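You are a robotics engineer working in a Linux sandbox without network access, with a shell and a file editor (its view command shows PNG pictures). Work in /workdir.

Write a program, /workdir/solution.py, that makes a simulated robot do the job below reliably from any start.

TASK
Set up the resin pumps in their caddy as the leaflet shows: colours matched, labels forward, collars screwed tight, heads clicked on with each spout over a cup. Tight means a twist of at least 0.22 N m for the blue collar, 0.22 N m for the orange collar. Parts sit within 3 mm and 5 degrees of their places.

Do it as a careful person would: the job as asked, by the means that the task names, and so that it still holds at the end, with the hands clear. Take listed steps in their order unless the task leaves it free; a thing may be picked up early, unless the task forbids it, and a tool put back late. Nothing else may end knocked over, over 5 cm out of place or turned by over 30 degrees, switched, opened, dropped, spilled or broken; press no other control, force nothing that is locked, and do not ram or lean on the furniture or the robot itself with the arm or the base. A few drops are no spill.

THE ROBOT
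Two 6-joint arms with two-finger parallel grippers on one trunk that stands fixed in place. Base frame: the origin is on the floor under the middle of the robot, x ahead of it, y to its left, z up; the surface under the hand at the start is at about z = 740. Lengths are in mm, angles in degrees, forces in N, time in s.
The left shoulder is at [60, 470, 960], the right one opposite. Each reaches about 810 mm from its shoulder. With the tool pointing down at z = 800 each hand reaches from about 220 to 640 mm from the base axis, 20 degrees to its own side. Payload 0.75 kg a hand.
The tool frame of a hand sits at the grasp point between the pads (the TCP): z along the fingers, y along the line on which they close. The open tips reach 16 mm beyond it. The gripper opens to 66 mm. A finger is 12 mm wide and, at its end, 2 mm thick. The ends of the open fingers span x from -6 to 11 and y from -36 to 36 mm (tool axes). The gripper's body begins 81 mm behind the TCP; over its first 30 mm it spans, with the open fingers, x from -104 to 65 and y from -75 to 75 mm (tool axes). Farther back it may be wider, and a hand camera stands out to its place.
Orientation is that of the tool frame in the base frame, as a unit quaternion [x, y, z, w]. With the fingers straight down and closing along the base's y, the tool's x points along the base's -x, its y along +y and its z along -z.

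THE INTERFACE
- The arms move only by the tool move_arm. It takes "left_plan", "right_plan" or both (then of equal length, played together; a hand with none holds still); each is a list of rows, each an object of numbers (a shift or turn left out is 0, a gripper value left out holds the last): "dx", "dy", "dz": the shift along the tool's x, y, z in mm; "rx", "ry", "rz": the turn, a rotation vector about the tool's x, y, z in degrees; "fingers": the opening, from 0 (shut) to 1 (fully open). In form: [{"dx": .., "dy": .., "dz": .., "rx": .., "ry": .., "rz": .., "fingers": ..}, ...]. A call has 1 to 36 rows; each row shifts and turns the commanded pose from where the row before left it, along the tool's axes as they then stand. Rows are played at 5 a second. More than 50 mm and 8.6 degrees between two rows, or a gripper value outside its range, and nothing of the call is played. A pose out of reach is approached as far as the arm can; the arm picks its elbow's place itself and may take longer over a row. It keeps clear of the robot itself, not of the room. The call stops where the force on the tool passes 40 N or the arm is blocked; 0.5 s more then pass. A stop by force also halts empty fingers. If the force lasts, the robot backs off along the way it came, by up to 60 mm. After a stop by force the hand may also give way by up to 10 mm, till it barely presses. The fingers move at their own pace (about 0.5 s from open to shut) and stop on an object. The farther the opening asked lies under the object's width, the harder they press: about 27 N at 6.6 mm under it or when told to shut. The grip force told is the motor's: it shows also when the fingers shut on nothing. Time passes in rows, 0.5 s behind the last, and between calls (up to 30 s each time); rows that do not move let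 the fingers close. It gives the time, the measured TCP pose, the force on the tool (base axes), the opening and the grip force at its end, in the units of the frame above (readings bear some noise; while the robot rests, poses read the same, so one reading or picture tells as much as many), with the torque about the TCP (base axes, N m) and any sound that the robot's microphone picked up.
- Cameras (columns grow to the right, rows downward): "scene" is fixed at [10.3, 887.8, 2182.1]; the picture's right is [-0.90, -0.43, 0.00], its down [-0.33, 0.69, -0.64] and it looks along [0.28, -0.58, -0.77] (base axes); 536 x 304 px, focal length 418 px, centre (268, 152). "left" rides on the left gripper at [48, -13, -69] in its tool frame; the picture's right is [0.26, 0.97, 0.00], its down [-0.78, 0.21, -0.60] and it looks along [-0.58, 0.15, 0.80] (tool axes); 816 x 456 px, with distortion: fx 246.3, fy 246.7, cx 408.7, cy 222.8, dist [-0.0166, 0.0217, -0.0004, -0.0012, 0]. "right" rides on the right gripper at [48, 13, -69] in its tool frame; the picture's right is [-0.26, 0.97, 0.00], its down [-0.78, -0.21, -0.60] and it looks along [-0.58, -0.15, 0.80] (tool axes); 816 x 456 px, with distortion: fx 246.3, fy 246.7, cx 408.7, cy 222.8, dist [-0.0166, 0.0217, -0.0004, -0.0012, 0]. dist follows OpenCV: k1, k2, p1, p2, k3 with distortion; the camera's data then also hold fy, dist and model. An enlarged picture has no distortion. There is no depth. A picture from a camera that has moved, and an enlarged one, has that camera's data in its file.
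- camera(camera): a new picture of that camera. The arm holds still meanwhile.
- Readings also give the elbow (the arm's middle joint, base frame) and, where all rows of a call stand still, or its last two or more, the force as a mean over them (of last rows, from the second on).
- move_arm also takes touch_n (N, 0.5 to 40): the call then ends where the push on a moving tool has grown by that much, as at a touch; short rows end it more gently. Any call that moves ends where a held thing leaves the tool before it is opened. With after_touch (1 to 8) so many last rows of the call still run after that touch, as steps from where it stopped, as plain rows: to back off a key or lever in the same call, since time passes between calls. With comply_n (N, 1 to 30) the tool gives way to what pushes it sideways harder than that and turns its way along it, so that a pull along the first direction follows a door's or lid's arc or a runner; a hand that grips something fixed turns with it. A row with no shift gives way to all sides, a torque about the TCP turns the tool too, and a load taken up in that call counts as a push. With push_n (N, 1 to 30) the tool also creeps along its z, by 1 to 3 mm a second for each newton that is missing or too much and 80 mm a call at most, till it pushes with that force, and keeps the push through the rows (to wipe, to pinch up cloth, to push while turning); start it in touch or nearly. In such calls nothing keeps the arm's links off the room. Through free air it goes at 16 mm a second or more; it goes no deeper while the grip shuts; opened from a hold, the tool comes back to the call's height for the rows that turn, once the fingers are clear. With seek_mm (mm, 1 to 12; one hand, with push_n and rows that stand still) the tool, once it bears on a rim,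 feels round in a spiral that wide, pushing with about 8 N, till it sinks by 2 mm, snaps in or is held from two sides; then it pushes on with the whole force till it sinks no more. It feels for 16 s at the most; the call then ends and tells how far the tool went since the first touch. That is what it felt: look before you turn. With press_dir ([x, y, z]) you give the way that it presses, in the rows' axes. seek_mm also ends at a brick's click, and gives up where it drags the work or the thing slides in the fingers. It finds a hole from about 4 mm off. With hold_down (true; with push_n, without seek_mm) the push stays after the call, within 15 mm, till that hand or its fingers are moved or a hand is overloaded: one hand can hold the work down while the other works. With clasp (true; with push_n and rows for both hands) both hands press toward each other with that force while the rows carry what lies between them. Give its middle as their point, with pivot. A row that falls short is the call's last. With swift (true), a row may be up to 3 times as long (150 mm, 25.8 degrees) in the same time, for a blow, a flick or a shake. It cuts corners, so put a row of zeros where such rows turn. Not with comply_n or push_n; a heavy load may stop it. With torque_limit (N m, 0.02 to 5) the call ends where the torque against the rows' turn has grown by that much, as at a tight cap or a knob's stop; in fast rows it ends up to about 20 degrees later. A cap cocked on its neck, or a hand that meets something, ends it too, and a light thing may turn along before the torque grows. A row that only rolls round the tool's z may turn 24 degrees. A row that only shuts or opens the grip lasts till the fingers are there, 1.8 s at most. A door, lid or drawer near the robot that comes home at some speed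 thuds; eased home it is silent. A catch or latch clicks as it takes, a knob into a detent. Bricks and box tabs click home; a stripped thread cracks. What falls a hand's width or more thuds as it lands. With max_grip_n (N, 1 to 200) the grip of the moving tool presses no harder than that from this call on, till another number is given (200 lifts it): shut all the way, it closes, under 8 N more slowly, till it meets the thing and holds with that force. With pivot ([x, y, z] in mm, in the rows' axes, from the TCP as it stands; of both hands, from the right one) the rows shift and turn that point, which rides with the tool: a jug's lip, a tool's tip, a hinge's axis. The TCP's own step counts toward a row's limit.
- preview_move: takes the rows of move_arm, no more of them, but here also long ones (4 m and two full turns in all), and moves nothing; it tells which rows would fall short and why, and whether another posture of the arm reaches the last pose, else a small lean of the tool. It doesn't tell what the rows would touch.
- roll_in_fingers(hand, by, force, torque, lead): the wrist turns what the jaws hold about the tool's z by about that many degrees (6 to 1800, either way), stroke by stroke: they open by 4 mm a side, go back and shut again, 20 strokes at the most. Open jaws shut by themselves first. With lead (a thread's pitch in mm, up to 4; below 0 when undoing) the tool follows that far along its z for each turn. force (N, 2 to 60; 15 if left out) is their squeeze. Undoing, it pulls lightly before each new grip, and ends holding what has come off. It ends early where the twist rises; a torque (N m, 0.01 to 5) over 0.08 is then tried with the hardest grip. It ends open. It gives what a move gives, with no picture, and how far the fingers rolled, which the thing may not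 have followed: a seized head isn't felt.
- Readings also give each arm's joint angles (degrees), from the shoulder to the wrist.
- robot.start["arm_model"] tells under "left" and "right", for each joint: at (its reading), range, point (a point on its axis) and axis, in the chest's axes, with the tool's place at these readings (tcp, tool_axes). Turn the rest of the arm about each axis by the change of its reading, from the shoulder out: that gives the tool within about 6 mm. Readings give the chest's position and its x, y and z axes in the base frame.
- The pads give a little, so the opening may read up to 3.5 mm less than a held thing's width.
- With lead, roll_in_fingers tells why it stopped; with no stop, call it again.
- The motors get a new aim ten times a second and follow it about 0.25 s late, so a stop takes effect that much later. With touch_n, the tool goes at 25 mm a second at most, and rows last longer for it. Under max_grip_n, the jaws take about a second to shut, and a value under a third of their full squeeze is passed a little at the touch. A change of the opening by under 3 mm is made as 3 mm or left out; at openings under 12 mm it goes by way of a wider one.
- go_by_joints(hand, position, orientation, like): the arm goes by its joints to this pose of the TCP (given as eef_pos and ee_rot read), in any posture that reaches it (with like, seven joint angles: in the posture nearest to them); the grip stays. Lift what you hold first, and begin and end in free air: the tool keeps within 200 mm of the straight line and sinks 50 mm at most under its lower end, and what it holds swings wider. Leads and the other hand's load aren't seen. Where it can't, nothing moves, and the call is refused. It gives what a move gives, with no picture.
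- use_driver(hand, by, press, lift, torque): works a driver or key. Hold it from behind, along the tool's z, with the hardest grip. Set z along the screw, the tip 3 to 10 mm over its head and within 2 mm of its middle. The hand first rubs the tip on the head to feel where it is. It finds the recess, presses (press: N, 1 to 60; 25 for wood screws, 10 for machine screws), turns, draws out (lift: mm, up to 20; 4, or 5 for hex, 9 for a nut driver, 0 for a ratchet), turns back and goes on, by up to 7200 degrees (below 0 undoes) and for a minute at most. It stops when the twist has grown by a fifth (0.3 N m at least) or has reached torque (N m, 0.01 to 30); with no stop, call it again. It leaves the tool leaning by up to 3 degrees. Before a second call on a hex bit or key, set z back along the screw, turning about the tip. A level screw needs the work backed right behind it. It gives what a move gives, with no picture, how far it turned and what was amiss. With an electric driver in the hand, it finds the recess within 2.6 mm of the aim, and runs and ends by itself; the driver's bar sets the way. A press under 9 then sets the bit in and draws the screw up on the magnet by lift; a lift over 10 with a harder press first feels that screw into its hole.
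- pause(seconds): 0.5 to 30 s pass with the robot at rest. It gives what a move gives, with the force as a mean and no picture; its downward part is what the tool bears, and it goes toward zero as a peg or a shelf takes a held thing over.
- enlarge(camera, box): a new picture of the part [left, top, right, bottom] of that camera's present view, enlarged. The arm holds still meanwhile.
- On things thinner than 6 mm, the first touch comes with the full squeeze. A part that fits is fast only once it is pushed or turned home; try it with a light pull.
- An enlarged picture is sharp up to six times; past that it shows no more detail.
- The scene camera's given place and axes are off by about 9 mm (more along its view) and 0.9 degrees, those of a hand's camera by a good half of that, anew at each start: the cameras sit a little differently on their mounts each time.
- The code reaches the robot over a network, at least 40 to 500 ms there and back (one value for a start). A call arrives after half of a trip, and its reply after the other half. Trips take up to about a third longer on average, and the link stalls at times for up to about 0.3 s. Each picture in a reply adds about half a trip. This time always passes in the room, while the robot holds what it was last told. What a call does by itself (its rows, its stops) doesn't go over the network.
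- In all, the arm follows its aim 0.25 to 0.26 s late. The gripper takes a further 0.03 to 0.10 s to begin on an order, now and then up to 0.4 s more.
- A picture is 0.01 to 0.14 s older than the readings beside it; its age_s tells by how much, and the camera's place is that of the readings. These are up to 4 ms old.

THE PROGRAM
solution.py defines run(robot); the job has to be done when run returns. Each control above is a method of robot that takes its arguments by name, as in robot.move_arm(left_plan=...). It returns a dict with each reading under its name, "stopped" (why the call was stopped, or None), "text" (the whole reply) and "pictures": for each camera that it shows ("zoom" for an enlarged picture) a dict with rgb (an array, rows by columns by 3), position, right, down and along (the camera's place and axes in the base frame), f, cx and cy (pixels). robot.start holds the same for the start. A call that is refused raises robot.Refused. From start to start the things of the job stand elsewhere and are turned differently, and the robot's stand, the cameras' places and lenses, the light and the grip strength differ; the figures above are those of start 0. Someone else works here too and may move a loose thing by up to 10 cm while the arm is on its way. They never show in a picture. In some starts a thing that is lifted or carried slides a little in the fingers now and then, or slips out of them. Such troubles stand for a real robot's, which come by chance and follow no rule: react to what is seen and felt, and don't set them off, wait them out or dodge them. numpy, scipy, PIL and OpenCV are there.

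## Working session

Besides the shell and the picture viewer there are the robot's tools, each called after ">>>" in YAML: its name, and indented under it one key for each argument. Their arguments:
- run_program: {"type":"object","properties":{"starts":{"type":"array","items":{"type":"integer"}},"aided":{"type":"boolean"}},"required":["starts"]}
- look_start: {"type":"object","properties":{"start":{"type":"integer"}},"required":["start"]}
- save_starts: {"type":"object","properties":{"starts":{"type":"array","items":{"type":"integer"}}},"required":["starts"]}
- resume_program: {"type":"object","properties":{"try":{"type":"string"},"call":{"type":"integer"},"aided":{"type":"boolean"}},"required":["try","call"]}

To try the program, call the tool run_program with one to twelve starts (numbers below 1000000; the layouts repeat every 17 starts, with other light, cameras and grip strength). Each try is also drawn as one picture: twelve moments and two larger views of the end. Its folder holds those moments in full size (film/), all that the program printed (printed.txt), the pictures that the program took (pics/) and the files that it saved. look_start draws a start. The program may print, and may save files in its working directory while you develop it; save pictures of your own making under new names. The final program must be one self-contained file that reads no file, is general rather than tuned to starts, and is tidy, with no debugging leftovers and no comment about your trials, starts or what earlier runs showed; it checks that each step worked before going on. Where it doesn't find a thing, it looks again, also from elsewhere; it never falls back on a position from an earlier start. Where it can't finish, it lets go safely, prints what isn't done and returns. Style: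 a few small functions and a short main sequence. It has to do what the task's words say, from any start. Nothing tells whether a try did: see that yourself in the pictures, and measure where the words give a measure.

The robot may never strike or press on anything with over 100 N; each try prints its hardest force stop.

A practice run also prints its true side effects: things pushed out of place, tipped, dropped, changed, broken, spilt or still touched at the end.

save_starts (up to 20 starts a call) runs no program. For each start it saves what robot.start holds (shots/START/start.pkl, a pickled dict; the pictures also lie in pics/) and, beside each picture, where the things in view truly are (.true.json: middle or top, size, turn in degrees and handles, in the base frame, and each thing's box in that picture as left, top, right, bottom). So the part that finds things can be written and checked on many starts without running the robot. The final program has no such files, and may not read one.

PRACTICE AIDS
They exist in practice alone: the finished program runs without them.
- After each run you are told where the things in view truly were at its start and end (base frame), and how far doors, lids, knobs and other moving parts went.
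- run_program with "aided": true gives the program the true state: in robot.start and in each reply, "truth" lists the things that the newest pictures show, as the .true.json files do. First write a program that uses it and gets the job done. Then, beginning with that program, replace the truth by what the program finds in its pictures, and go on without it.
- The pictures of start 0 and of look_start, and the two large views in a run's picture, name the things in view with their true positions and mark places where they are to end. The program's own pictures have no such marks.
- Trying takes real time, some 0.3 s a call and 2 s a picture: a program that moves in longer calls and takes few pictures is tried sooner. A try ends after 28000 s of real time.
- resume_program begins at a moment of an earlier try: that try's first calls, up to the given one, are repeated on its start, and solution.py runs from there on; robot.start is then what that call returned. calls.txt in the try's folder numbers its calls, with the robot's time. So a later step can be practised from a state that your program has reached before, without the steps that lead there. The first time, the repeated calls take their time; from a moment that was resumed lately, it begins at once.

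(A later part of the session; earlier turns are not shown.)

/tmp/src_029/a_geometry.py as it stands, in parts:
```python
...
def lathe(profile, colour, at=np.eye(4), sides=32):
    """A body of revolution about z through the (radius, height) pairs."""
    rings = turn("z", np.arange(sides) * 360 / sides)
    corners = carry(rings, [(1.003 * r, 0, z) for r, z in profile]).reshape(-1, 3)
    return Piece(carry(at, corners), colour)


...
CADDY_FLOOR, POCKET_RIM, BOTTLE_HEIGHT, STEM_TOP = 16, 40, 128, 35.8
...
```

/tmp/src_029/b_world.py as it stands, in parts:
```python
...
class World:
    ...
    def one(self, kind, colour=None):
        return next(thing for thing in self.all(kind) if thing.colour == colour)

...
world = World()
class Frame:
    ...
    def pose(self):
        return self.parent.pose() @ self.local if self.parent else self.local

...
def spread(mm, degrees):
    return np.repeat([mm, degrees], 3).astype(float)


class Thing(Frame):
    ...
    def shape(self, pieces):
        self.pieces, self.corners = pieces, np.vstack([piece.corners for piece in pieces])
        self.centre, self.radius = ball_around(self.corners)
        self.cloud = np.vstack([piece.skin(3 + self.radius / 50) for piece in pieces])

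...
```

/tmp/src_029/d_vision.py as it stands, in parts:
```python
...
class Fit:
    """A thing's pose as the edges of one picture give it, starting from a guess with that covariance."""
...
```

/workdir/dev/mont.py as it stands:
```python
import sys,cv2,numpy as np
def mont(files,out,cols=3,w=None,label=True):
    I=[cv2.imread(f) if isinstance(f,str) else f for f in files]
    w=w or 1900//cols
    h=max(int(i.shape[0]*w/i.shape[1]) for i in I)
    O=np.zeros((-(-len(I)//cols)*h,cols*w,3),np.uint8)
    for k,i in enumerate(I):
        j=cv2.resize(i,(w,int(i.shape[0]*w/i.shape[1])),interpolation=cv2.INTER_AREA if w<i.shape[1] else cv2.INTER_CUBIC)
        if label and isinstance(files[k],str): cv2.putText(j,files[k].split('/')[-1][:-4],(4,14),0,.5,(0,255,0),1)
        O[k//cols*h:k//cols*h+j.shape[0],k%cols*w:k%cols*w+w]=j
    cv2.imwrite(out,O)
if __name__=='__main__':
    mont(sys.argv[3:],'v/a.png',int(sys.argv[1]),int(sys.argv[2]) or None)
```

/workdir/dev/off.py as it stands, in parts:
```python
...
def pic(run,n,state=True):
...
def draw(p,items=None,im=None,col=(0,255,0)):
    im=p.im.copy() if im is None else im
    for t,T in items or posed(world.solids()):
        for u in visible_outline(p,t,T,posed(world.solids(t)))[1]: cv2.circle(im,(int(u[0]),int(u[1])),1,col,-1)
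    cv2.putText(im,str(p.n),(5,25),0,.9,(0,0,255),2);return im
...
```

View /workdir/v/a.png

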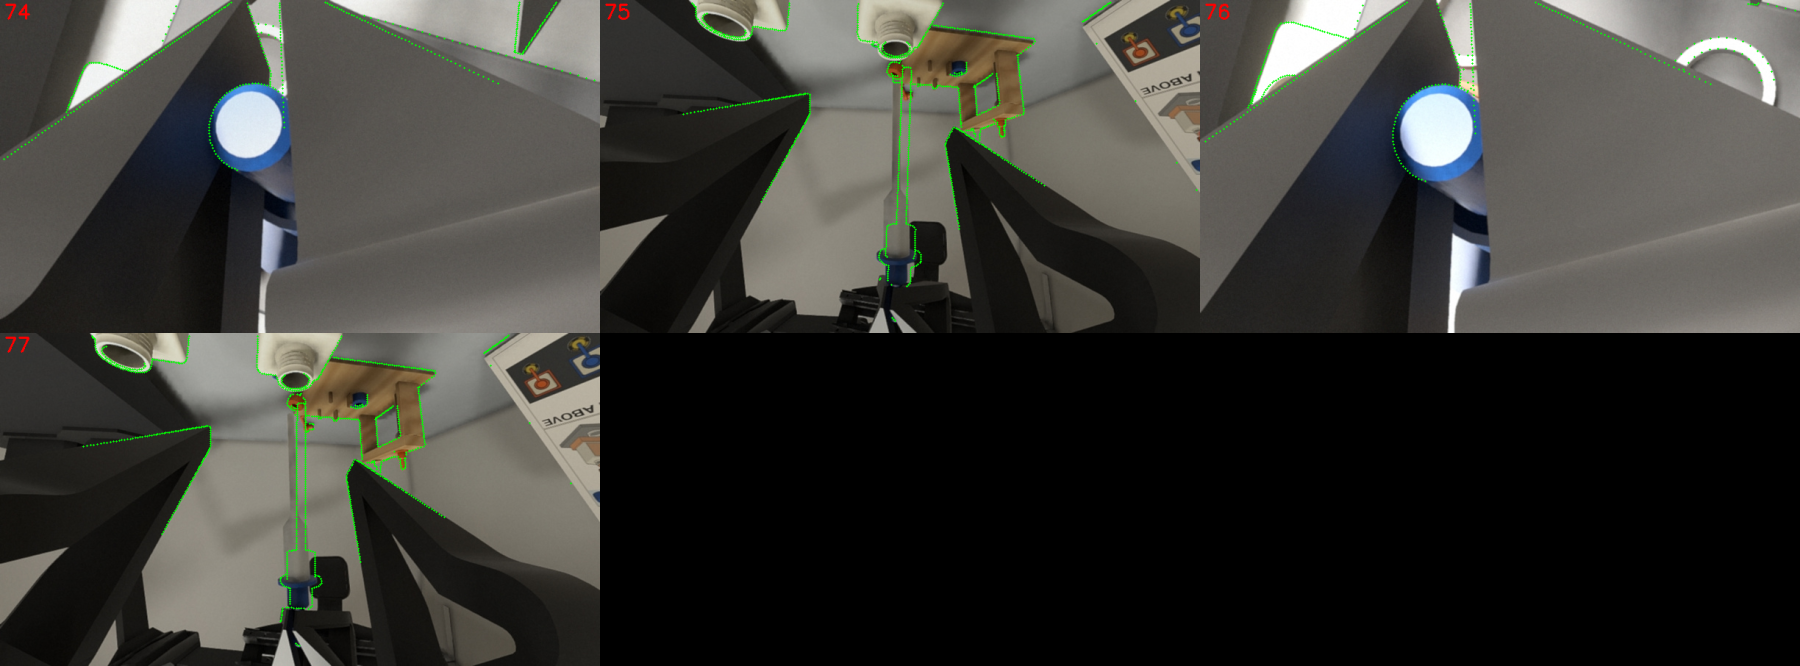

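```bash
cd /workdir; W=150 dev/lg 029_start41 296 313 | grep -v fine; echo; W=150 dev/lg 029_start44 252 271 | grep -v fine; grep -c "refit  .*pump" runs/029_*/log.txt runs/028_*/log.txt | tr '\n' ' '
```

```text
[296] PIC 99 right f 1443
[296] orange pump q 0.98 seen 0.78 chi 1 [-1.7 -1.1 -1.4] tilt 0/0 yaw -86/-86
[296] SITS orange pump [380.9 -12.2 0.6 -0. ]
[296] >> plan_transfer orange pump 8
[296] << plan 0.6 right w8.0 h225 lean-50 at[0. 0. 27.] None [270.8 -101.9 884.5] cpu 0.1
[296] >> pick_up orange pump 
[297] right 27 [562.6, -286.1, 926.6] F [-7.4, -6.1, 1.5] w 28.1 
[298] PIC 100 right f 976
[298] orange pump q 0.92 seen 0.52 chi 2 [-2.3 -1. -1.8] tilt 0/0 yaw -86/-86
[299] right 5 [573.1, -299.8, 912.4] F [-3.7, -1.6, 1.4] w 28.1 
[300] PIC 101 right f 1070
[300] orange pump q 0.99 seen 0.77 chi 1 [-2.3 -0.9 -1.7] tilt 0/0 yaw -86/-86
[301] right 5 [587.6, -310.6, 896.2] F [-8.9, -3.6, 2.2] w 28.1 
[302] right 2 {'max_grip_n': 200} [588.2, -310.5, 896.5] F [-4.7, -1.9, 1.9] w 4.6 
[303] right 17 [588.1, -312.5, 1033.0] F [-1.4, -0.1, -5.6] w 4.6 
[304] PIC 102 right f 1039
[304] orange pump q 0.94 seen 0.17 chi 2 [-4.3 -1.6 0.9] tilt 2/0 yaw -87/-85
[304] >> set_down right 
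[305] right 18 [269.7, -97.9, 1045.8] F [-1.0, -8.8, -2.3] w 4.6 
[306] PIC 103 right f 1050
[306] orange pump q 1.00 seen 0.17 chi 0 [-4.4 -2.5 0.7] tilt 0/2 yaw -62/-60
[306] >> call_watcher right 
[307] left 17 [315.9, -38.8, 924.2] F [-6.2, 6.6, 1.5] w 65.9 
[308] PIC 104 right f 1031
[308] orange pump q 1.00 seen 0.17 chi 0 [-4.9 -2.7 0.9] tilt 1/2 yaw -62/-60
[309] PIC 105 left f 425
[309] << refit 0
[309] orange bottle q 0.83 seen 0.35 chi 2 [-2. 0.6 0.5] tilt 0/0 yaw -2/178
[310] right 4 [273.2, -97.5, 1048.4] F [0.6, 7.8, -1.3] w 4.6 
[311] PIC 106 right f 1012
[311] orange pump q 0.98 seen 0.17 chi 0 [-6. -4. 0.1] tilt 1/3 yaw -62/-59
[312] PIC 107 left f 422
[312] orange pump q 0.61 seen 0.77 chi 2 [-3.1 -3.1 0.2] tilt 1/3 yaw -62/-59
[312] orange bottle q 0.85 seen 0.36 chi 0 [-2.6 0.7 0.5] tilt 0/0 yaw -2/178
[313] right 15 [294.4, -101.9, 1026.1] F [0.5, -2.2, 1.3] w 4.6 stopped in row 10 (right hand): the force on the tool passed its limit at 42 N (the re
[313] !! set_down the right hand ran into something
[313] !! install the right hand ran into something
[313] 
[313] >> recover

[252] right 14 [529.5, -429.8, 940.2] F [-7.4, -0.2, 0.5] w 65.9 
[253] PIC 81 right f 1236
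[253] blue pump q 0.90 seen 0.81 chi 1 [1.5 1.6 -1.3] tilt 0/0 yaw -86/-86
[253] SITS blue pump [365.1 -8.3 0.7 -0. ]
[253] >> plan_transfer blue pump 8
[253] << plan 0.6 right w8.0 h345 lean-50 at[0. 0. 27.] None [377.2 -105.1 882.9] cpu 0.1
[253] >> pick_up blue pump 
[254] right 7 [584.7, -434.8, 923.6] F [-8.8, 2.1, -0.2] w 28.2 
[255] PIC 82 right f 1030
[255] blue pump q 0.97 seen 0.69 chi 6 [0.6 2.1 -1.7] tilt 0/0 yaw -86/-86
[256] right 5 [582.4, -416.8, 909.6] F [0.8, -0.8, 3.3] w 28.2 
[257] PIC 83 right f 1091
[257] blue pump q 0.98 seen 0.70 chi 2 [0.5 1.9 -1.7] tilt 0/0 yaw -86/-86
[258] right 5 [587.7, -399.6, 893.4] F [0.3, -0.4, 3.4] w 28.2 
[259] right 2 {'max_grip_n': 200} [587.2, -398.3, 894.3] F [-7.5, 0.6, 2.6] w 3.8 
[260] right 18 [589.2, -398.2, 1029.7] F [0.0, -0.4, -4.7] w 3.8 
[261] PIC 84 right f 1060
[261] << refit 0
[261] >> set_down right 
[262] right 17 [375.5, -102.3, 1042.9] F [10.7, 6.4, 1.8] w 3.8 
[263] PIC 85 right f 1060
[263] blue pump q 0.99 seen 0.19 chi 3 [0.7 4.8 0.1] tilt 2/1 yaw -45/-40
[263] >> call_watcher right 
[264] left 18 [372.5, -55.1, 950.2] F [-6.9, 8.8, 0.5] w 65.9 
[265] PIC 86 right f 1237
[265] blue pump q 0.88 seen 0.21 chi 0 [-0.7 5.5 0.7] tilt 3/1 yaw -44/-40
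[266] PIC 87 left f 282
[266] << refit 0
[266] blue bottle q 0.82 seen 0.25 chi 2 [-0.2 0.2 -1.1] tilt 0/0 yaw 1/-179
[267] right 4 [374.4, -105.1, 1043.8] F [-6.3, -4.5, -1.9] w 3.8 
[268] right 3 [375.1, -103.7, 1043.5] F [-7.5, -5.5, -3.0] w 3.8 
[269] PIC 88 right f 1261
[269] blue pump q 0.93 seen 0.21 chi 1 [-1.4 3.8 0.2] tilt 2/3 yaw -44/-40
[270] PIC 89 left f 280
[270] blue pump q 0.58 seen 0.85 chi 3 [-0.9 3.5 0.2] tilt 2/3 yaw -44/-40
[270] blue bottle q 0.85 seen 0.25 chi 1 [-0.4 0.4 -1.2] tilt 0/0 yaw 1/-179
[271] right 14 [338.3, -60.7, 1002.8] F [-1.2, 2.8, -2.6] w 3.8 stopped in row 12 (right hand): the force on the tool passed its limit at 40 N (the re
[271] !! set_down the right hand ran into something
[271] !! install the right hand ran into something
[271] 
[271] >> recover
runs/029_start34/log.txt:0 runs/029_start36/log.txt:0 runs/029_start37/log.txt:0 runs/029_start38/log.txt:0 runs/029_start39/log.txt:0 runs/029_start41/log.txt:22 runs/029_start42/log.txt:0 runs/029_start43/log.txt:0 runs/029_start44/log.txt:30 runs/029_start48/log.txt:3 runs/029_start49/log.txt:0 runs/029_start50/log.txt:35 runs/028_start34/log.txt:0 runs/028_start35/log.txt:0 runs/028_start37/log.txt:0 runs/028_start38/log.txt:0 runs/028_start39/log.txt:0 runs/028_start40/log.txt:0 runs/028_start43/log.txt:5 runs/028_start45/log.txt:5 runs/028_start46/log.txt:4 runs/028_start48/log.txt:0 runs/028_start49/log.txt:0 runs/028_start50/log.txt:0 
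```

```bash
cd /workdir; cat src/d_vision.py; sed -n '/^def pump_pieces/,/^def collar_pieces/p' src/*.py
```

```text
# ---------------------------------------------------------------- pictures

# Weights on the logarithms of red, green and blue that grow towards the inside of each colour.
EDGE_WEIGHTS = {"blue": (-1, 0, 1), "orange": (1.6, -1.6, 0), "yellow": (-0.5, 1.5, -1), "wood": (1, 0, -1),
                "white": (0.25, 0.25, 0.25), "dark": (-0.25, -0.25, -0.25), "hole": (-0.25, -0.25, -0.25),
                "finger": (-0.25, -0.25, -0.25)}
GOOD_FIT = 0.55


def ramp(value, low, high):
    return np.clip((value - low) / (high - low), 0, 1)


class Picture:
    """A pinhole picture from a hand camera, kept as logarithms less those of the table's grey."""

    def __init__(self, arm, logs, f, centre, turned=np.eye(4)):
        self.arm, self.logs, self.f, self.centre, self.turned = arm, logs, f, np.array(centre), turned
        self.size = np.array(logs.shape[1::-1])

    def pose(self):
        return self.arm.camera.pose() @ self.turned

    def eye(self):
        return self.pose()[:3, 3]

    def pixels(self, points):
        local = carry(inv(self.pose()), points)
        return local[:, :2] / np.maximum(local[:, 2:], 5) * self.f + self.centre

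    def rays(self, pixels):
        return unit(np.c_[(pixels - self.centre) / self.f, np.ones(len(pixels))]) @ self.pose()[:3, :3].T

    def holds(self, pixels):
        return np.all((pixels > 3) & (pixels < self.size - 4), axis=-1)

    def grid(self, step=1):
        return np.stack(np.meshgrid(*(np.arange(0, n, step) + 0.5 for n in self.size)), -1)

    def sample(self, pixels):
        x, y = np.moveaxis(pixels - 0.5, -1, 0).astype(np.float32)
        return cv2.remap(self.logs, x, y, cv2.INTER_LINEAR, borderMode=cv2.BORDER_REPLICATE)

    def towards(self, spot, pitch, size):
        """A small picture aimed at a spot, with this many mm a pixel there, and where it is valid."""
        local = carry(inv(self.pose()), spot)[0]
        view = Picture(self.arm, np.zeros((size, size)), norm(local) / pitch, (size / 2, size / 2), aligning(UP, local))
        pixels = self.pixels(self.eye() + 100 * view.rays(view.grid(0.5).reshape(-1, 2) - 0.25))
        pixels = pixels.reshape(2 * size, 2 * size, 2)
        view.logs = cv2.resize(self.sample(pixels), (size, size), interpolation=cv2.INTER_AREA)
        return view, self.holds(pixels[::2, ::2])


def share(logs, colour):
    """How surely pixels show this colour, from 0 to 1."""
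    red, yellow, light = logs[..., 0] - logs[..., 1], logs[..., 1] - logs[..., 2], logs.mean(-1)
    dull = ramp(np.abs(red) + np.abs(yellow), 0.42, 0.3)
    if colour == "blue":
        return ramp(-red - yellow, 0.25, 0.45)
    if colour == "orange":
        return ramp(red, 0.43, 0.6)
    if colour == "yellow":
        return ramp(yellow - 2 * red, 0.3, 0.55)
    if colour == "wood":
        return ramp(red + yellow, 0.27, 0.4) * ramp(red, 0.6, 0.45) * ramp(red, 0.08, 0.16)
    if colour == "dark":
        return dull * ramp(light, -0.45, -0.75)
    if colour == "cream":
        return dull * ramp(yellow, 0.03, 0.09) * ramp(light, -1.3, -0.9)
    return dull * ramp(light, -0.5, -0.2)


def logarithms(rgb):
    return np.log(cv2.GaussianBlur(rgb.astype(np.float32), (0, 0), 0.8) + 10)


def table_grey(picture):
    """The commonest dull and light colour over the work area."""
    pixels = picture.grid(4)
    spots = on_level(picture.eye(), picture.rays(pixels.reshape(-1, 2)), TABLE)
    logs = cv2.blur(picture.sample(pixels), (3, 3)).reshape(-1, 3)[in_work_area(spots)]
    logs = logs[(np.ptp(logs, axis=1) < 0.33) & (logs.mean(1) > np.percentile(logs.mean(1), 90) - 0.6)]
    tints = np.diff(logs)
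    tree = cKDTree(tints)
    commonest = tints[tree.query_ball_point(tints, 0.025, return_length=True).argmax()]
    return np.median(logs[tree.query_ball_point(commonest, 0.04)], axis=0)


def on_level(origin, rays, height):
    return origin + rays * (height - origin[2]) / np.minimum(rays[:, 2:], -1e-3)


def in_work_area(points):
    return np.all((points[..., :2] > WORK_AREA[0]) & (points[..., :2] < WORK_AREA[1]), axis=-1)


def photograph(arm, points):
    """An enlarged picture from this hand's camera that takes in these points, as far as it can."""
    view = world.robot.start["pictures"][arm.name]
    whole = Picture(arm, view["rgb"], view["f"], (view["cx"], view["cy"]))
    pixels = whole.pixels(points).clip(0, whole.size)
    zoom = np.clip(((np.ptp(pixels, axis=0) + 16) / whole.size).max(), 1 / 6, 1)
    corner = ((pixels.min(0) + pixels.max(0) - zoom * whole.size) / 2).clip(0, (1 - zoom) * whole.size)
    frame = np.r_[corner, corner + zoom * whole.size].round().astype(int).tolist()
    data = world.robot.enlarge(camera=arm.name, box=frame)["pictures"]["zoom"]
    place = shift(*data["position"])
    place[:3, :3] = Rotation.from_matrix(np.c_[data["right"], data["down"], data["along"]]).as_matrix()
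    arm.note_pose(place @ inv(arm.mount))
    picture = Picture(arm, logarithms(data["rgb"]), data["f"], (data["cx"], data["cy"]))
    if arm.grey is None:
        arm.grey = table_grey(picture)
    picture.logs -= arm.grey
    return picture


def cast(origin, rays, bodies):
    """For each ray: how far it is to the first piece of the (thing, pose) pairs, and that piece's colour."""
    depth, colour = np.full(len(rays), np.inf), np.full(len(rays), "", "U6")
    for thing, T in bodies:
        start, ways = carry(inv(T), origin)[0], rays @ T[:3, :3]
        near = np.flatnonzero(passes(start, ways, thing))
        for piece in thing.pieces if len(near) else ():
            chosen = near[passes(start, ways[near], piece)]
            slope = ways[chosen] @ piece.planes[:, :3].T + 1e-12
            meet = -(piece.planes[:, :3] @ start + piece.planes[:, 3]) / slope
            enter, leave = np.where(slope < 0, meet, 0).max(1), np.where(slope > 0, meet, np.inf).min(1)
            hit = (enter < leave) & (enter > 0) & (enter < depth[chosen])
            depth[chosen[hit]], colour[chosen[hit]] = enter[hit], piece.colour
    return depth, colour


def passes(start, ways, body):
    """Which rays go through the ball around a thing or piece."""
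    offset = body.centre - start
    return np.maximum(ways @ offset, 0) ** 2 > offset @ offset - body.radius ** 2


def posed(things):
    return [(thing, thing.pose()) for thing in things]


# ---------------------------------------------------------------- fitting a model to edges

def outline(picture, thing, T):
    """Samples along the outline of each piece: points of the thing, pixels, normals and colours."""
    hulls = []
    for piece in thing.pieces:
        pixels = picture.pixels(carry(T, piece.corners))
        ring = cv2.convexHull(pixels.astype(np.float32), returnPoints=False)[:, 0]
        edges = pixels[np.roll(ring, -1)] - pixels[ring]
        if piece.colour != "robot":
            hulls.append((piece, ring, edges, np.r_[0, np.cumsum(norm(edges, axis=1) + 1e-9)]))
    step = max(3, sum(hull[3][-1] for hull in hulls) / 700)
    points, normals, colours = [], [], []
    for piece, ring, edges, way in hulls:
        index, part = np.divmod(np.interp(np.arange(step / 2, way[-1], step), way, np.arange(len(way))), 1)
        index, part = index.astype(int), part[:, None]
        points.append(piece.corners[ring[index]] * (1 - part) + piece.corners[np.roll(ring, -1)[index]] * part)
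        normals.append(unit(edges[index, ::-1] * (1, -1)))
        colours += [piece.colour] * len(index)
    points = np.vstack(points)
    return points, picture.pixels(carry(T, points)), np.vstack(normals), np.array(colours)


def visible_outline(picture, thing, T, others):
    """The samples that show as an edge, the colours beyond them, and their share of all such samples."""
    points, pixels, normals, colours = outline(picture, thing, T)
    eye, distance = picture.eye(), norm(carry(T, points) - picture.eye(), axis=1)
    inward, outward = picture.rays(pixels - 1.2 * normals), picture.rays(pixels + 2.5 * normals)
    (inner, inside), (outer, beyond) = cast(eye, inward, [(thing, T)]), cast(eye, outward, [(thing, T)])
    edge = (inside == colours) & (beyond != colours) & (beyond != "robot") & (outer > distance - 1.5)
    shown = edge & picture.holds(pixels)
    for offset in (-5, 0, 5):
        chosen = np.flatnonzero(shown)
        depth, colour = cast(eye, picture.rays(pixels[chosen] + offset * normals[chosen]), others)
        alike = (colour == colours[chosen]) & (depth < outer[chosen]) & (offset > 0)
        shown[chosen[alike | (depth < np.minimum(distance, inner)[chosen] - 2)]] = False
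    return points[shown], pixels[shown], normals[shown], colours[shown], beyond[shown], shown.sum() / max(edge.sum(), 1)


def nearest_edges(picture, pixels, normals, colours, beyond, reach):
    """Along each normal: how far off the best edge of the right kind lies, and how strong it is."""
    offsets = np.arange(-reach - 2, reach + 2.1, 0.5)
    profile = picture.sample(pixels[:, None] + offsets[:, None] * normals[:, None])
    offsets, drop = offsets[3:-3], profile[:, :-6] - profile[:, 6:]
    inner, outer = (np.array([EDGE_WEIGHTS.get(c, (0, 0, 0)) for c in names]) for names in (colours, beyond))
    score = np.einsum("ntc,nc->nt", drop, inner)
    holes, plain = colours == "hole", ~inner.any(1)
    score[holes] = np.maximum(score, -np.einsum("ntc,nc->nt", drop, outer))[holes]
    score[plain] = (np.abs(drop.mean(2)) + 2 * np.abs(drop[..., 0] - drop[..., 2]))[plain]
    best = (score * np.exp(-0.5 * (offsets / reach) ** 2)).argmax(1)
    slope = norm(np.exp(profile[:, :-6]) - np.exp(profile[:, 6:]), axis=2) + 1e-9
    slope *= np.abs(offsets - offsets[best, None]) <= 1.6
    weight = np.maximum(slope - 0.6 * slope.max(1, keepdims=True), 0)
    return weight @ offsets / weight.sum(1), score[np.arange(len(best)), best]


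def edge_slopes(picture, T, points, normals):
    """How far each sample moves along its normal with a twist of the thing."""
    relative = inv(picture.pose()) @ T
    local = carry(relative, points)
    by_shift = np.c_[normals, -(normals * local[:, :2]).sum(1) / local[:, 2]] * picture.f / local[:, 2:]
    by_shift = by_shift @ relative[:3, :3]
    return np.c_[by_shift, np.radians(np.cross(points, by_shift))]


class Fit:
    """A thing's pose as the edges of one picture give it, starting from a guess with that covariance."""

    def __init__(self, picture, thing, guess, covariance):
        self.picture, self.thing, self.T = picture, thing, guess
        others, prior = posed(world.solids(thing)), inv(covariance + np.diag(spread(0.01, 0.01)))
        depth = max(carry(inv(picture.pose()) @ guess, thing.centre)[0, 2], 30)
        blur, reach = max(0.7, 0.25 * picture.f / depth), None
        for _ in range(8):
            points, pixels, normals, *colours, self.seen = visible_outline(picture, thing, self.T, others)
            if len(points) < 20:
                self.quality = self.contrast = self.seen = 0.0
                return
            if reach is None:
                J = edge_slopes(picture, self.T, points, normals)
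                reach = np.clip(2.5 * np.sqrt(((J @ covariance) * J).sum(1).mean()), 4 * blur, 36)
            offset, strength = nearest_edges(picture, pixels, normals, *colours, reach)
            edges, trust = pixels + offset[:, None] * normals, ramp(strength, 0.03, 0.15)
            for step in range(4):
                misfit = ((picture.pixels(carry(self.T, points)) - edges) * normals).sum(1)
                J, scale = edge_slopes(picture, self.T, points, normals), max(blur, reach / (1.5 + step))
                weight = trust / (1 + (misfit / scale) ** 2) ** 2 * min(1, 40 / len(points)) / scale ** 2
                pull = (J.T * weight) @ misfit + prior @ untwist(inv(guess) @ self.T)
                change = -np.linalg.solve((J.T * weight) @ J + prior, pull)
                self.T = self.T @ twist(change)
            misfit = misfit + J @ change
            if reach <= 3 * blur:
                break
            reach = max(3 * blur, reach * 0.62)
        close = 1 / (1 + (misfit / (1.5 * blur)) ** 4)
        self.quality, self.contrast = np.mean(trust * close), np.mean(strength * close)
        Q, self.slopes = np.linalg.qr(J * np.sqrt(weight)[:, None])
        self.misfit, self.relative = Q.T @ (misfit * np.sqrt(weight)), inv(picture.pose()) @ self.T
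        self.noise = np.eye(6) + self.slopes @ np.diag(spread(0.15, 0.1) ** 2) @ self.slopes.T

    def residual(self):
        change = untwist(inv(self.picture.pose() @ self.relative) @ self.thing.pose())
        return self.misfit + self.slopes @ change, self.slopes @ relative_jacobian(self.picture, self.thing)

    def surprise(self):
        """How badly the fit agrees with what is believed: about 6 if it does."""
        misfit, H = self.residual()
        return misfit @ np.linalg.solve(H @ world.covariance @ H.T + self.noise, misfit)


def relative_jacobian(picture, thing):
    return adjoint(inv(thing.pose())) @ (thing.jacobian() - picture.arm.camera.jacobian())


def fit_expected(picture, thing, slack=1.0):
    H = relative_jacobian(picture, thing)
    return Fit(picture, thing, thing.pose(), H @ world.covariance @ H.T + np.diag(spread(slack, slack) ** 2))


def track(picture, thing):
    """Refines what is believed by a thing that shows where it is expected; tells whether it does."""
    fit = fit_expected(picture, thing, 0.5)
    if fit.quality < GOOD_FIT + 0.25 * ramp(fit.seen, 0.3, 0.05) or fit.surprise() > 40:
        return False
    world.fuse(fit.residual, fit.noise)
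    return True


def pump_pieces(colour):
    return [lathe([(13, 0), (13, 1.6)], colour), lathe([(7, 1.6), (7, 15)], colour),
            lathe([(4, 15), (4, 35.3), (3.5, STEM_TOP)], colour),
            lathe([(9, -16), (9, 0)], "tube"), lathe([(3, -120), (3, -16)], "tube", sides=16)]


def collar_pieces(colour):
```

```bash
cd /workdir/dev; cat > w25.py <<'EOF'
from off import *
ims=[]
for a in sys.argv[1:]:
    run,n=a.split(':');p=pic(run,int(n));ims.append(draw(p))
mont(ims,'/workdir/v/a.png',3,600)
EOF
grep -B2 -A8 "call_watcher" ../runs/029_start35/log.txt 2>/dev/null | head -0
for s in 34 36 37 38 39 42 43 48 49; do echo -n "$s: "; awk '/>> install .*pump/{p=1} />> install .*collar/{p=0} p' ../runs/029_start$s/log.txt | grep -A1 "PIC.*left" | grep -v "^--" | sed -e 's/.*PIC \([0-9]*\) left f \([0-9]*\)/[\1 f\2]/; s/.*fused .* pump q \([0-9.]*\) seen \([0-9.]*\).*/q\1/; s/.*refit.*/REFIT/' | tr '\n' ' '; echo; done;  python3 w25.py 029_start41:105 029_start41:107 029_start44:87 029_start44:89
```

```text
34: [91 f357] q0.57 [93 f341] q0.59 [95 f482] q0.62 [103 f425] q0.65 [105 f422] q0.64 [107 f801] q0.67 
36: [89 f276] q0.76 [91 f278] q0.76 [93 f458] q0.69 [101 f424] q0.66 [103 f422] q0.67 [105 f811] q0.72 
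37: [118 f278] q0.67 [120 f279] q0.62 [122 f454] q0.69 [130 f488] q0.94 [132 f478] q0.95 [134 f684] q0.68 
38: [81 f282] q0.66 [83 f283] q0.64 [85 f456] q0.66 [93 f432] q0.84 [95 f432] q0.85 [97 f748] q0.63 
39: [86 f285] q0.65 [88 f278] q0.70 [90 f476] q0.69 [98 f424] q0.63 [100 f421] q0.64 [102 f819] q0.69 
42: [122 f279] q0.66 [124 f280] q0.71 [126 f458] q0.63 [134 f278] q0.65 [136 f281] q0.68 [138 f454] q0.59 
43: [90 f437] q0.91 [92 f435] q0.90 [94 f476] q0.68 [102 f427] q0.78 [104 f427] q0.82 [106 f748] q0.67 
48: [136 f278] q0.74 [138 f276] q0.70 [140 f474] q0.71 [148 f425] REFIT [150 f425] REFIT [152 f790] REFIT 
49: [79 f290] q0.67 [81 f291] q0.64 [83 f482] q0.70 [91 f430] q0.81 [93 f427] q0.88 [95 f738] q0.65 
```

View /workdir/v/a.png

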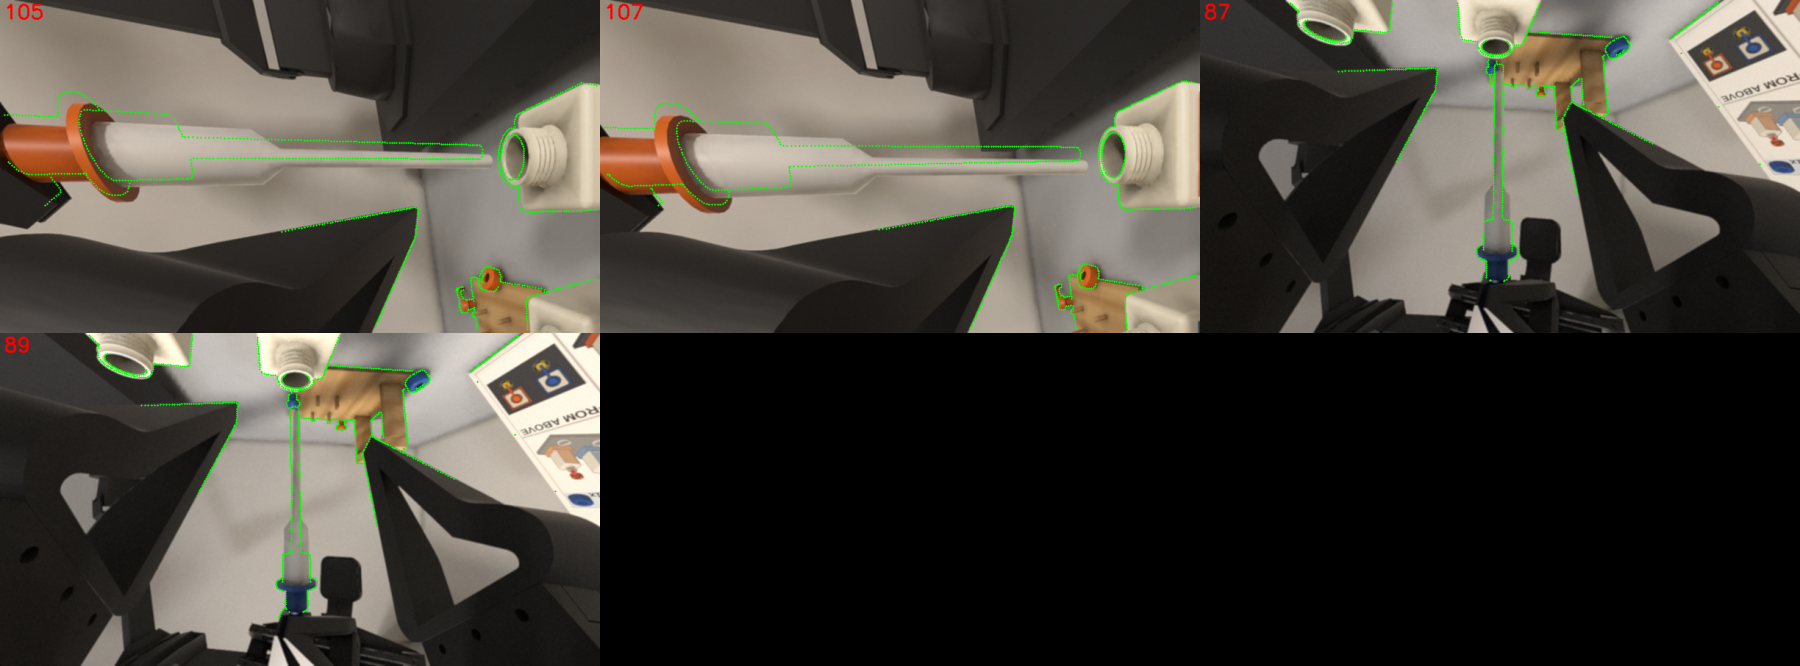

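```bash
cd /workdir/dev; cat ../src/b_world.py; sed -n '/^def lathe/,/^def [a-z_]*pieces/p' ../src/a_geometry.py | head -40; cat > w26.py <<'EOF'
from off import *
def model(c,body,cone,rb=9,rt=3,L=120):
    return [lathe([(13, 0), (13, 1.6)], c), lathe([(7, 1.6), (7, 15)], c), lathe([(4, 15), (4, 35.3), (3.5, STEM_TOP)], c),
            lathe([(rt,-cone),(rb, -body), (rb, 0)], "tube"), lathe([(rt, -L), (rt, -cone)], "tube", sides=16)]
ims=[]
for run,n,c in (('029_start41',107,'orange'),('029_start43',104,'orange'),('029_start37',132,'orange'),('029_start38',95,'orange')):
    p=pic(run,n);t=world.one('pump',c);res=[]
    for body,cone in itertools.product((26,28,30,32,34),(4,6,8,10)):
        t.shape(model(c,body,body+cone));f=Fit(p,t,t.pose(),np.diag(spread(4,3)**2));f=Fit(p,t,f.T,np.diag(spread(1,1)**2));res.append((round(f.quality,3),round(f.contrast,3),body,cone,f.T))
    res.sort(key=lambda r:-r[1]);print([r[:4] for r in res[:4]])
    t.shape(model(c,30,38));f=Fit(p,t,res[0][4],np.diag(spread(1,1)**2));ims.append(draw(p,[(t,f.T)]))
mont(ims,'/workdir/v/a.png',2,816)
EOF
python3 w26.py
```

```text
# ---------------------------------------------------------------- what is known of the world

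class World:
    """The robot, the things, and the covariance of all that is estimated."""

    def begin(self, robot):
        self.robot, self.frames, self.things, self.arms = robot, [], [], []
        self.covariance, self.snaps = np.zeros((0, 0)), 0

    def enrol(self, frame, spread):
        """Adds the frame's unknowns to the filter and gives their place in it."""
        count = len(self.covariance)
        self.frames.append(frame)
        self.covariance = np.pad(self.covariance, (0, len(spread)))
        block = slice(count, count + len(spread))
        self.covariance[block, block] = np.diag(np.square(spread))
        return block

    def fuse(self, residual, noise):
        """An iterated Kalman update; residual() gives the misfit and its Jacobian."""
        P, done = self.covariance, np.zeros(len(self.covariance))
        for _ in range(3):
            misfit, H = residual()
            gain = np.linalg.solve(H @ P @ H.T + noise, H @ P).T
            step = gain @ (H @ done - misfit) - done
            for frame in self.frames:
                frame.nudge(step[frame.block])
            done += step
        P = P - gain @ H @ P
        self.covariance = (P + P.T) / 2

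    def all(self, *kinds):
        return [thing for thing in self.things if thing.kind in kinds]

    def one(self, kind, colour=None):
        return next(thing for thing in self.all(kind) if thing.colour == colour)

    def solids(self, *without):
        """Everything with a known place that can hide or be hit."""
        things = self.things + [arm.hand for arm in self.arms]
        return [thing for thing in things if thing.known and thing not in without]


world = World()


class Frame:
    """A pose that is estimated relative to a parent, or to the robot's base."""

    def __init__(self, parent, local, spread):
        self.parent, self.local = parent, local
        self.block = world.enrol(self, spread)

    def pose(self):
        return self.parent.pose() @ self.local if self.parent else self.local

    def jacobian(self):
        """How the pose moves, in base axes, with each unknown of the filter."""
        J = self.parent.jacobian() if self.parent else np.zeros((6, len(world.covariance)))
        J[:, self.block] = adjoint(self.pose())
        return J

    def nudge(self, step):
        self.local = self.local @ twist(step)


def spread(mm, degrees):
    return np.repeat([mm, degrees], 3).astype(float)


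class Thing(Frame):
    """A body made of convex pieces."""

    def __init__(self, kind, pieces, colour=None):
        super().__init__(None, np.eye(4), np.zeros(6))
        self.kind, self.colour, self.known = kind, colour, False
        self.fast = False  # screwed tight or clicked on
        self.taken_from = None  # its pose before it was last picked up
        self.seats = {}  # for each thing that it might have dropped into: its pose on that
        self.labels = np.zeros((4, 3))  # of a bottle: how often each face showed blue, orange or blank
        self.shape(pieces)

    def shape(self, pieces):
        self.pieces, self.corners = pieces, np.vstack([piece.corners for piece in pieces])
        self.centre, self.radius = ball_around(self.corners)
        self.cloud = np.vstack([piece.skin(3 + self.radius / 50) for piece in pieces])

    def __str__(self):
        return f"{self.colour} {self.kind}" if self.colour else self.kind

    def middle(self):
        return carry(self.pose(), self.centre)[0]

    def marks(self, count, margin=0.0):
        """Some points on the thing, in the base frame, or this much farther out."""
        points = self.cloud[::len(self.cloud) // count + 1]
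        return carry(self.pose(), points + margin * unit(points - self.centre))

    def pivot(self):
        """The frame about which the thing would slide and tip: the hand that holds it, or its own middle."""
        return inv(self.local) if self.parent in world.arms else shift(*self.centre)

    def covariance(self, doubt):
        A = adjoint(self.pivot())
        return A @ np.diag(np.square(doubt)) @ A.T

    def loosen(self, doubt):
        """The thing may have moved by so much along and about the axes of its pivot."""
        world.covariance[self.block, self.block] += self.covariance(doubt)

    def put(self, T, doubt, parent=None):
        """Takes the thing to be at T and to go with parent, whatever was believed before."""
        self.parent, self.local, self.known = parent, inv(parent.pose()) @ T if parent else T, True
        world.covariance[self.block, :] = world.covariance[:, self.block] = 0
        self.loosen(doubt)


def lathe(profile, colour, at=np.eye(4), sides=32):
    """A body of revolution about z through the (radius, height) pairs."""
    rings = turn("z", np.arange(sides) * 360 / sides)
    corners = carry(rings, [(1.003 * r, 0, z) for r, z in profile]).reshape(-1, 3)
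    return Piece(carry(at, corners), colour)


def hole(radius, z, at=np.eye(4)):
    return lathe([(radius, z - 0.02), (radius, z + 0.02)], "hole", at)


def rod(start, end, radius, colour, round_end=False):
    way = np.subtract(end, start)
    dome = [(0.87 * radius, norm(way) + 0.5 * radius), (0.5 * radius, norm(way) + 0.87 * radius)]
    profile = [(radius, 0), (radius, norm(way))] + (dome if round_end else [])
    return lathe(profile, colour, shift(*start) @ aligning(UP, way), 20)


POCKET = {"blue": (-55, 28), "orange": (55, 28)}
RING = {"blue": (-55, -34), "orange": (55, -34)}
RACK_HOLE = {"blue": (40, 75, 132), "orange": (-40, 75, 132)}
FINGER = [(16, (-2.3, 7.7), (-0.06, 1.58)), (-22, (-16, 15.3), (3.75, 18.4)),
          (-45, (-26, 28), (5, 28)), (-73, (-20, 20), (5, 30))]
FINGERTIPS = np.array([2.7, 0, 16])
CADDY_FLOOR, POCKET_RIM, BOTTLE_HEIGHT, STEM_TOP = 16, 40, 128, 35.8
BOTTLE_WEIGHT = (0, 0, 55)
LABEL = np.array([(-23.0, -28, 30), (23, -28, 30), (23, -28, 98), (-23, -28, 98)])


def caddy_pieces():
[(np.float64(0.735), np.float64(0.316), 32, 10), (np.float64(0.744), np.float64(0.313), 34, 8), (np.float64(0.73), np.float64(0.311), 34, 6), (np.float64(0.716), np.float64(0.31), 28, 10)]
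[(np.float64(0.778), np.float64(0.239), 26, 4), (np.float64(0.808), np.float64(0.238), 32, 6), (np.float64(0.801), np.float64(0.238), 32, 8), (np.float64(0.795), np.float64(0.237), 30, 10)]
[(np.float64(0.949), np.float64(0.266), 26, 6), (np.float64(0.949), np.float64(0.266), 28, 4), (np.float64(0.943), np.float64(0.265), 26, 8), (np.float64(0.943), np.float64(0.265), 28, 6)]
[(np.float64(0.906), np.float64(0.238), 30, 8), (np.float64(0.898), np.float64(0.237), 28, 8), (np.float64(0.883), np.float64(0.234), 32, 6), (np.float64(0.889), np.float64(0.234), 32, 8)]
```

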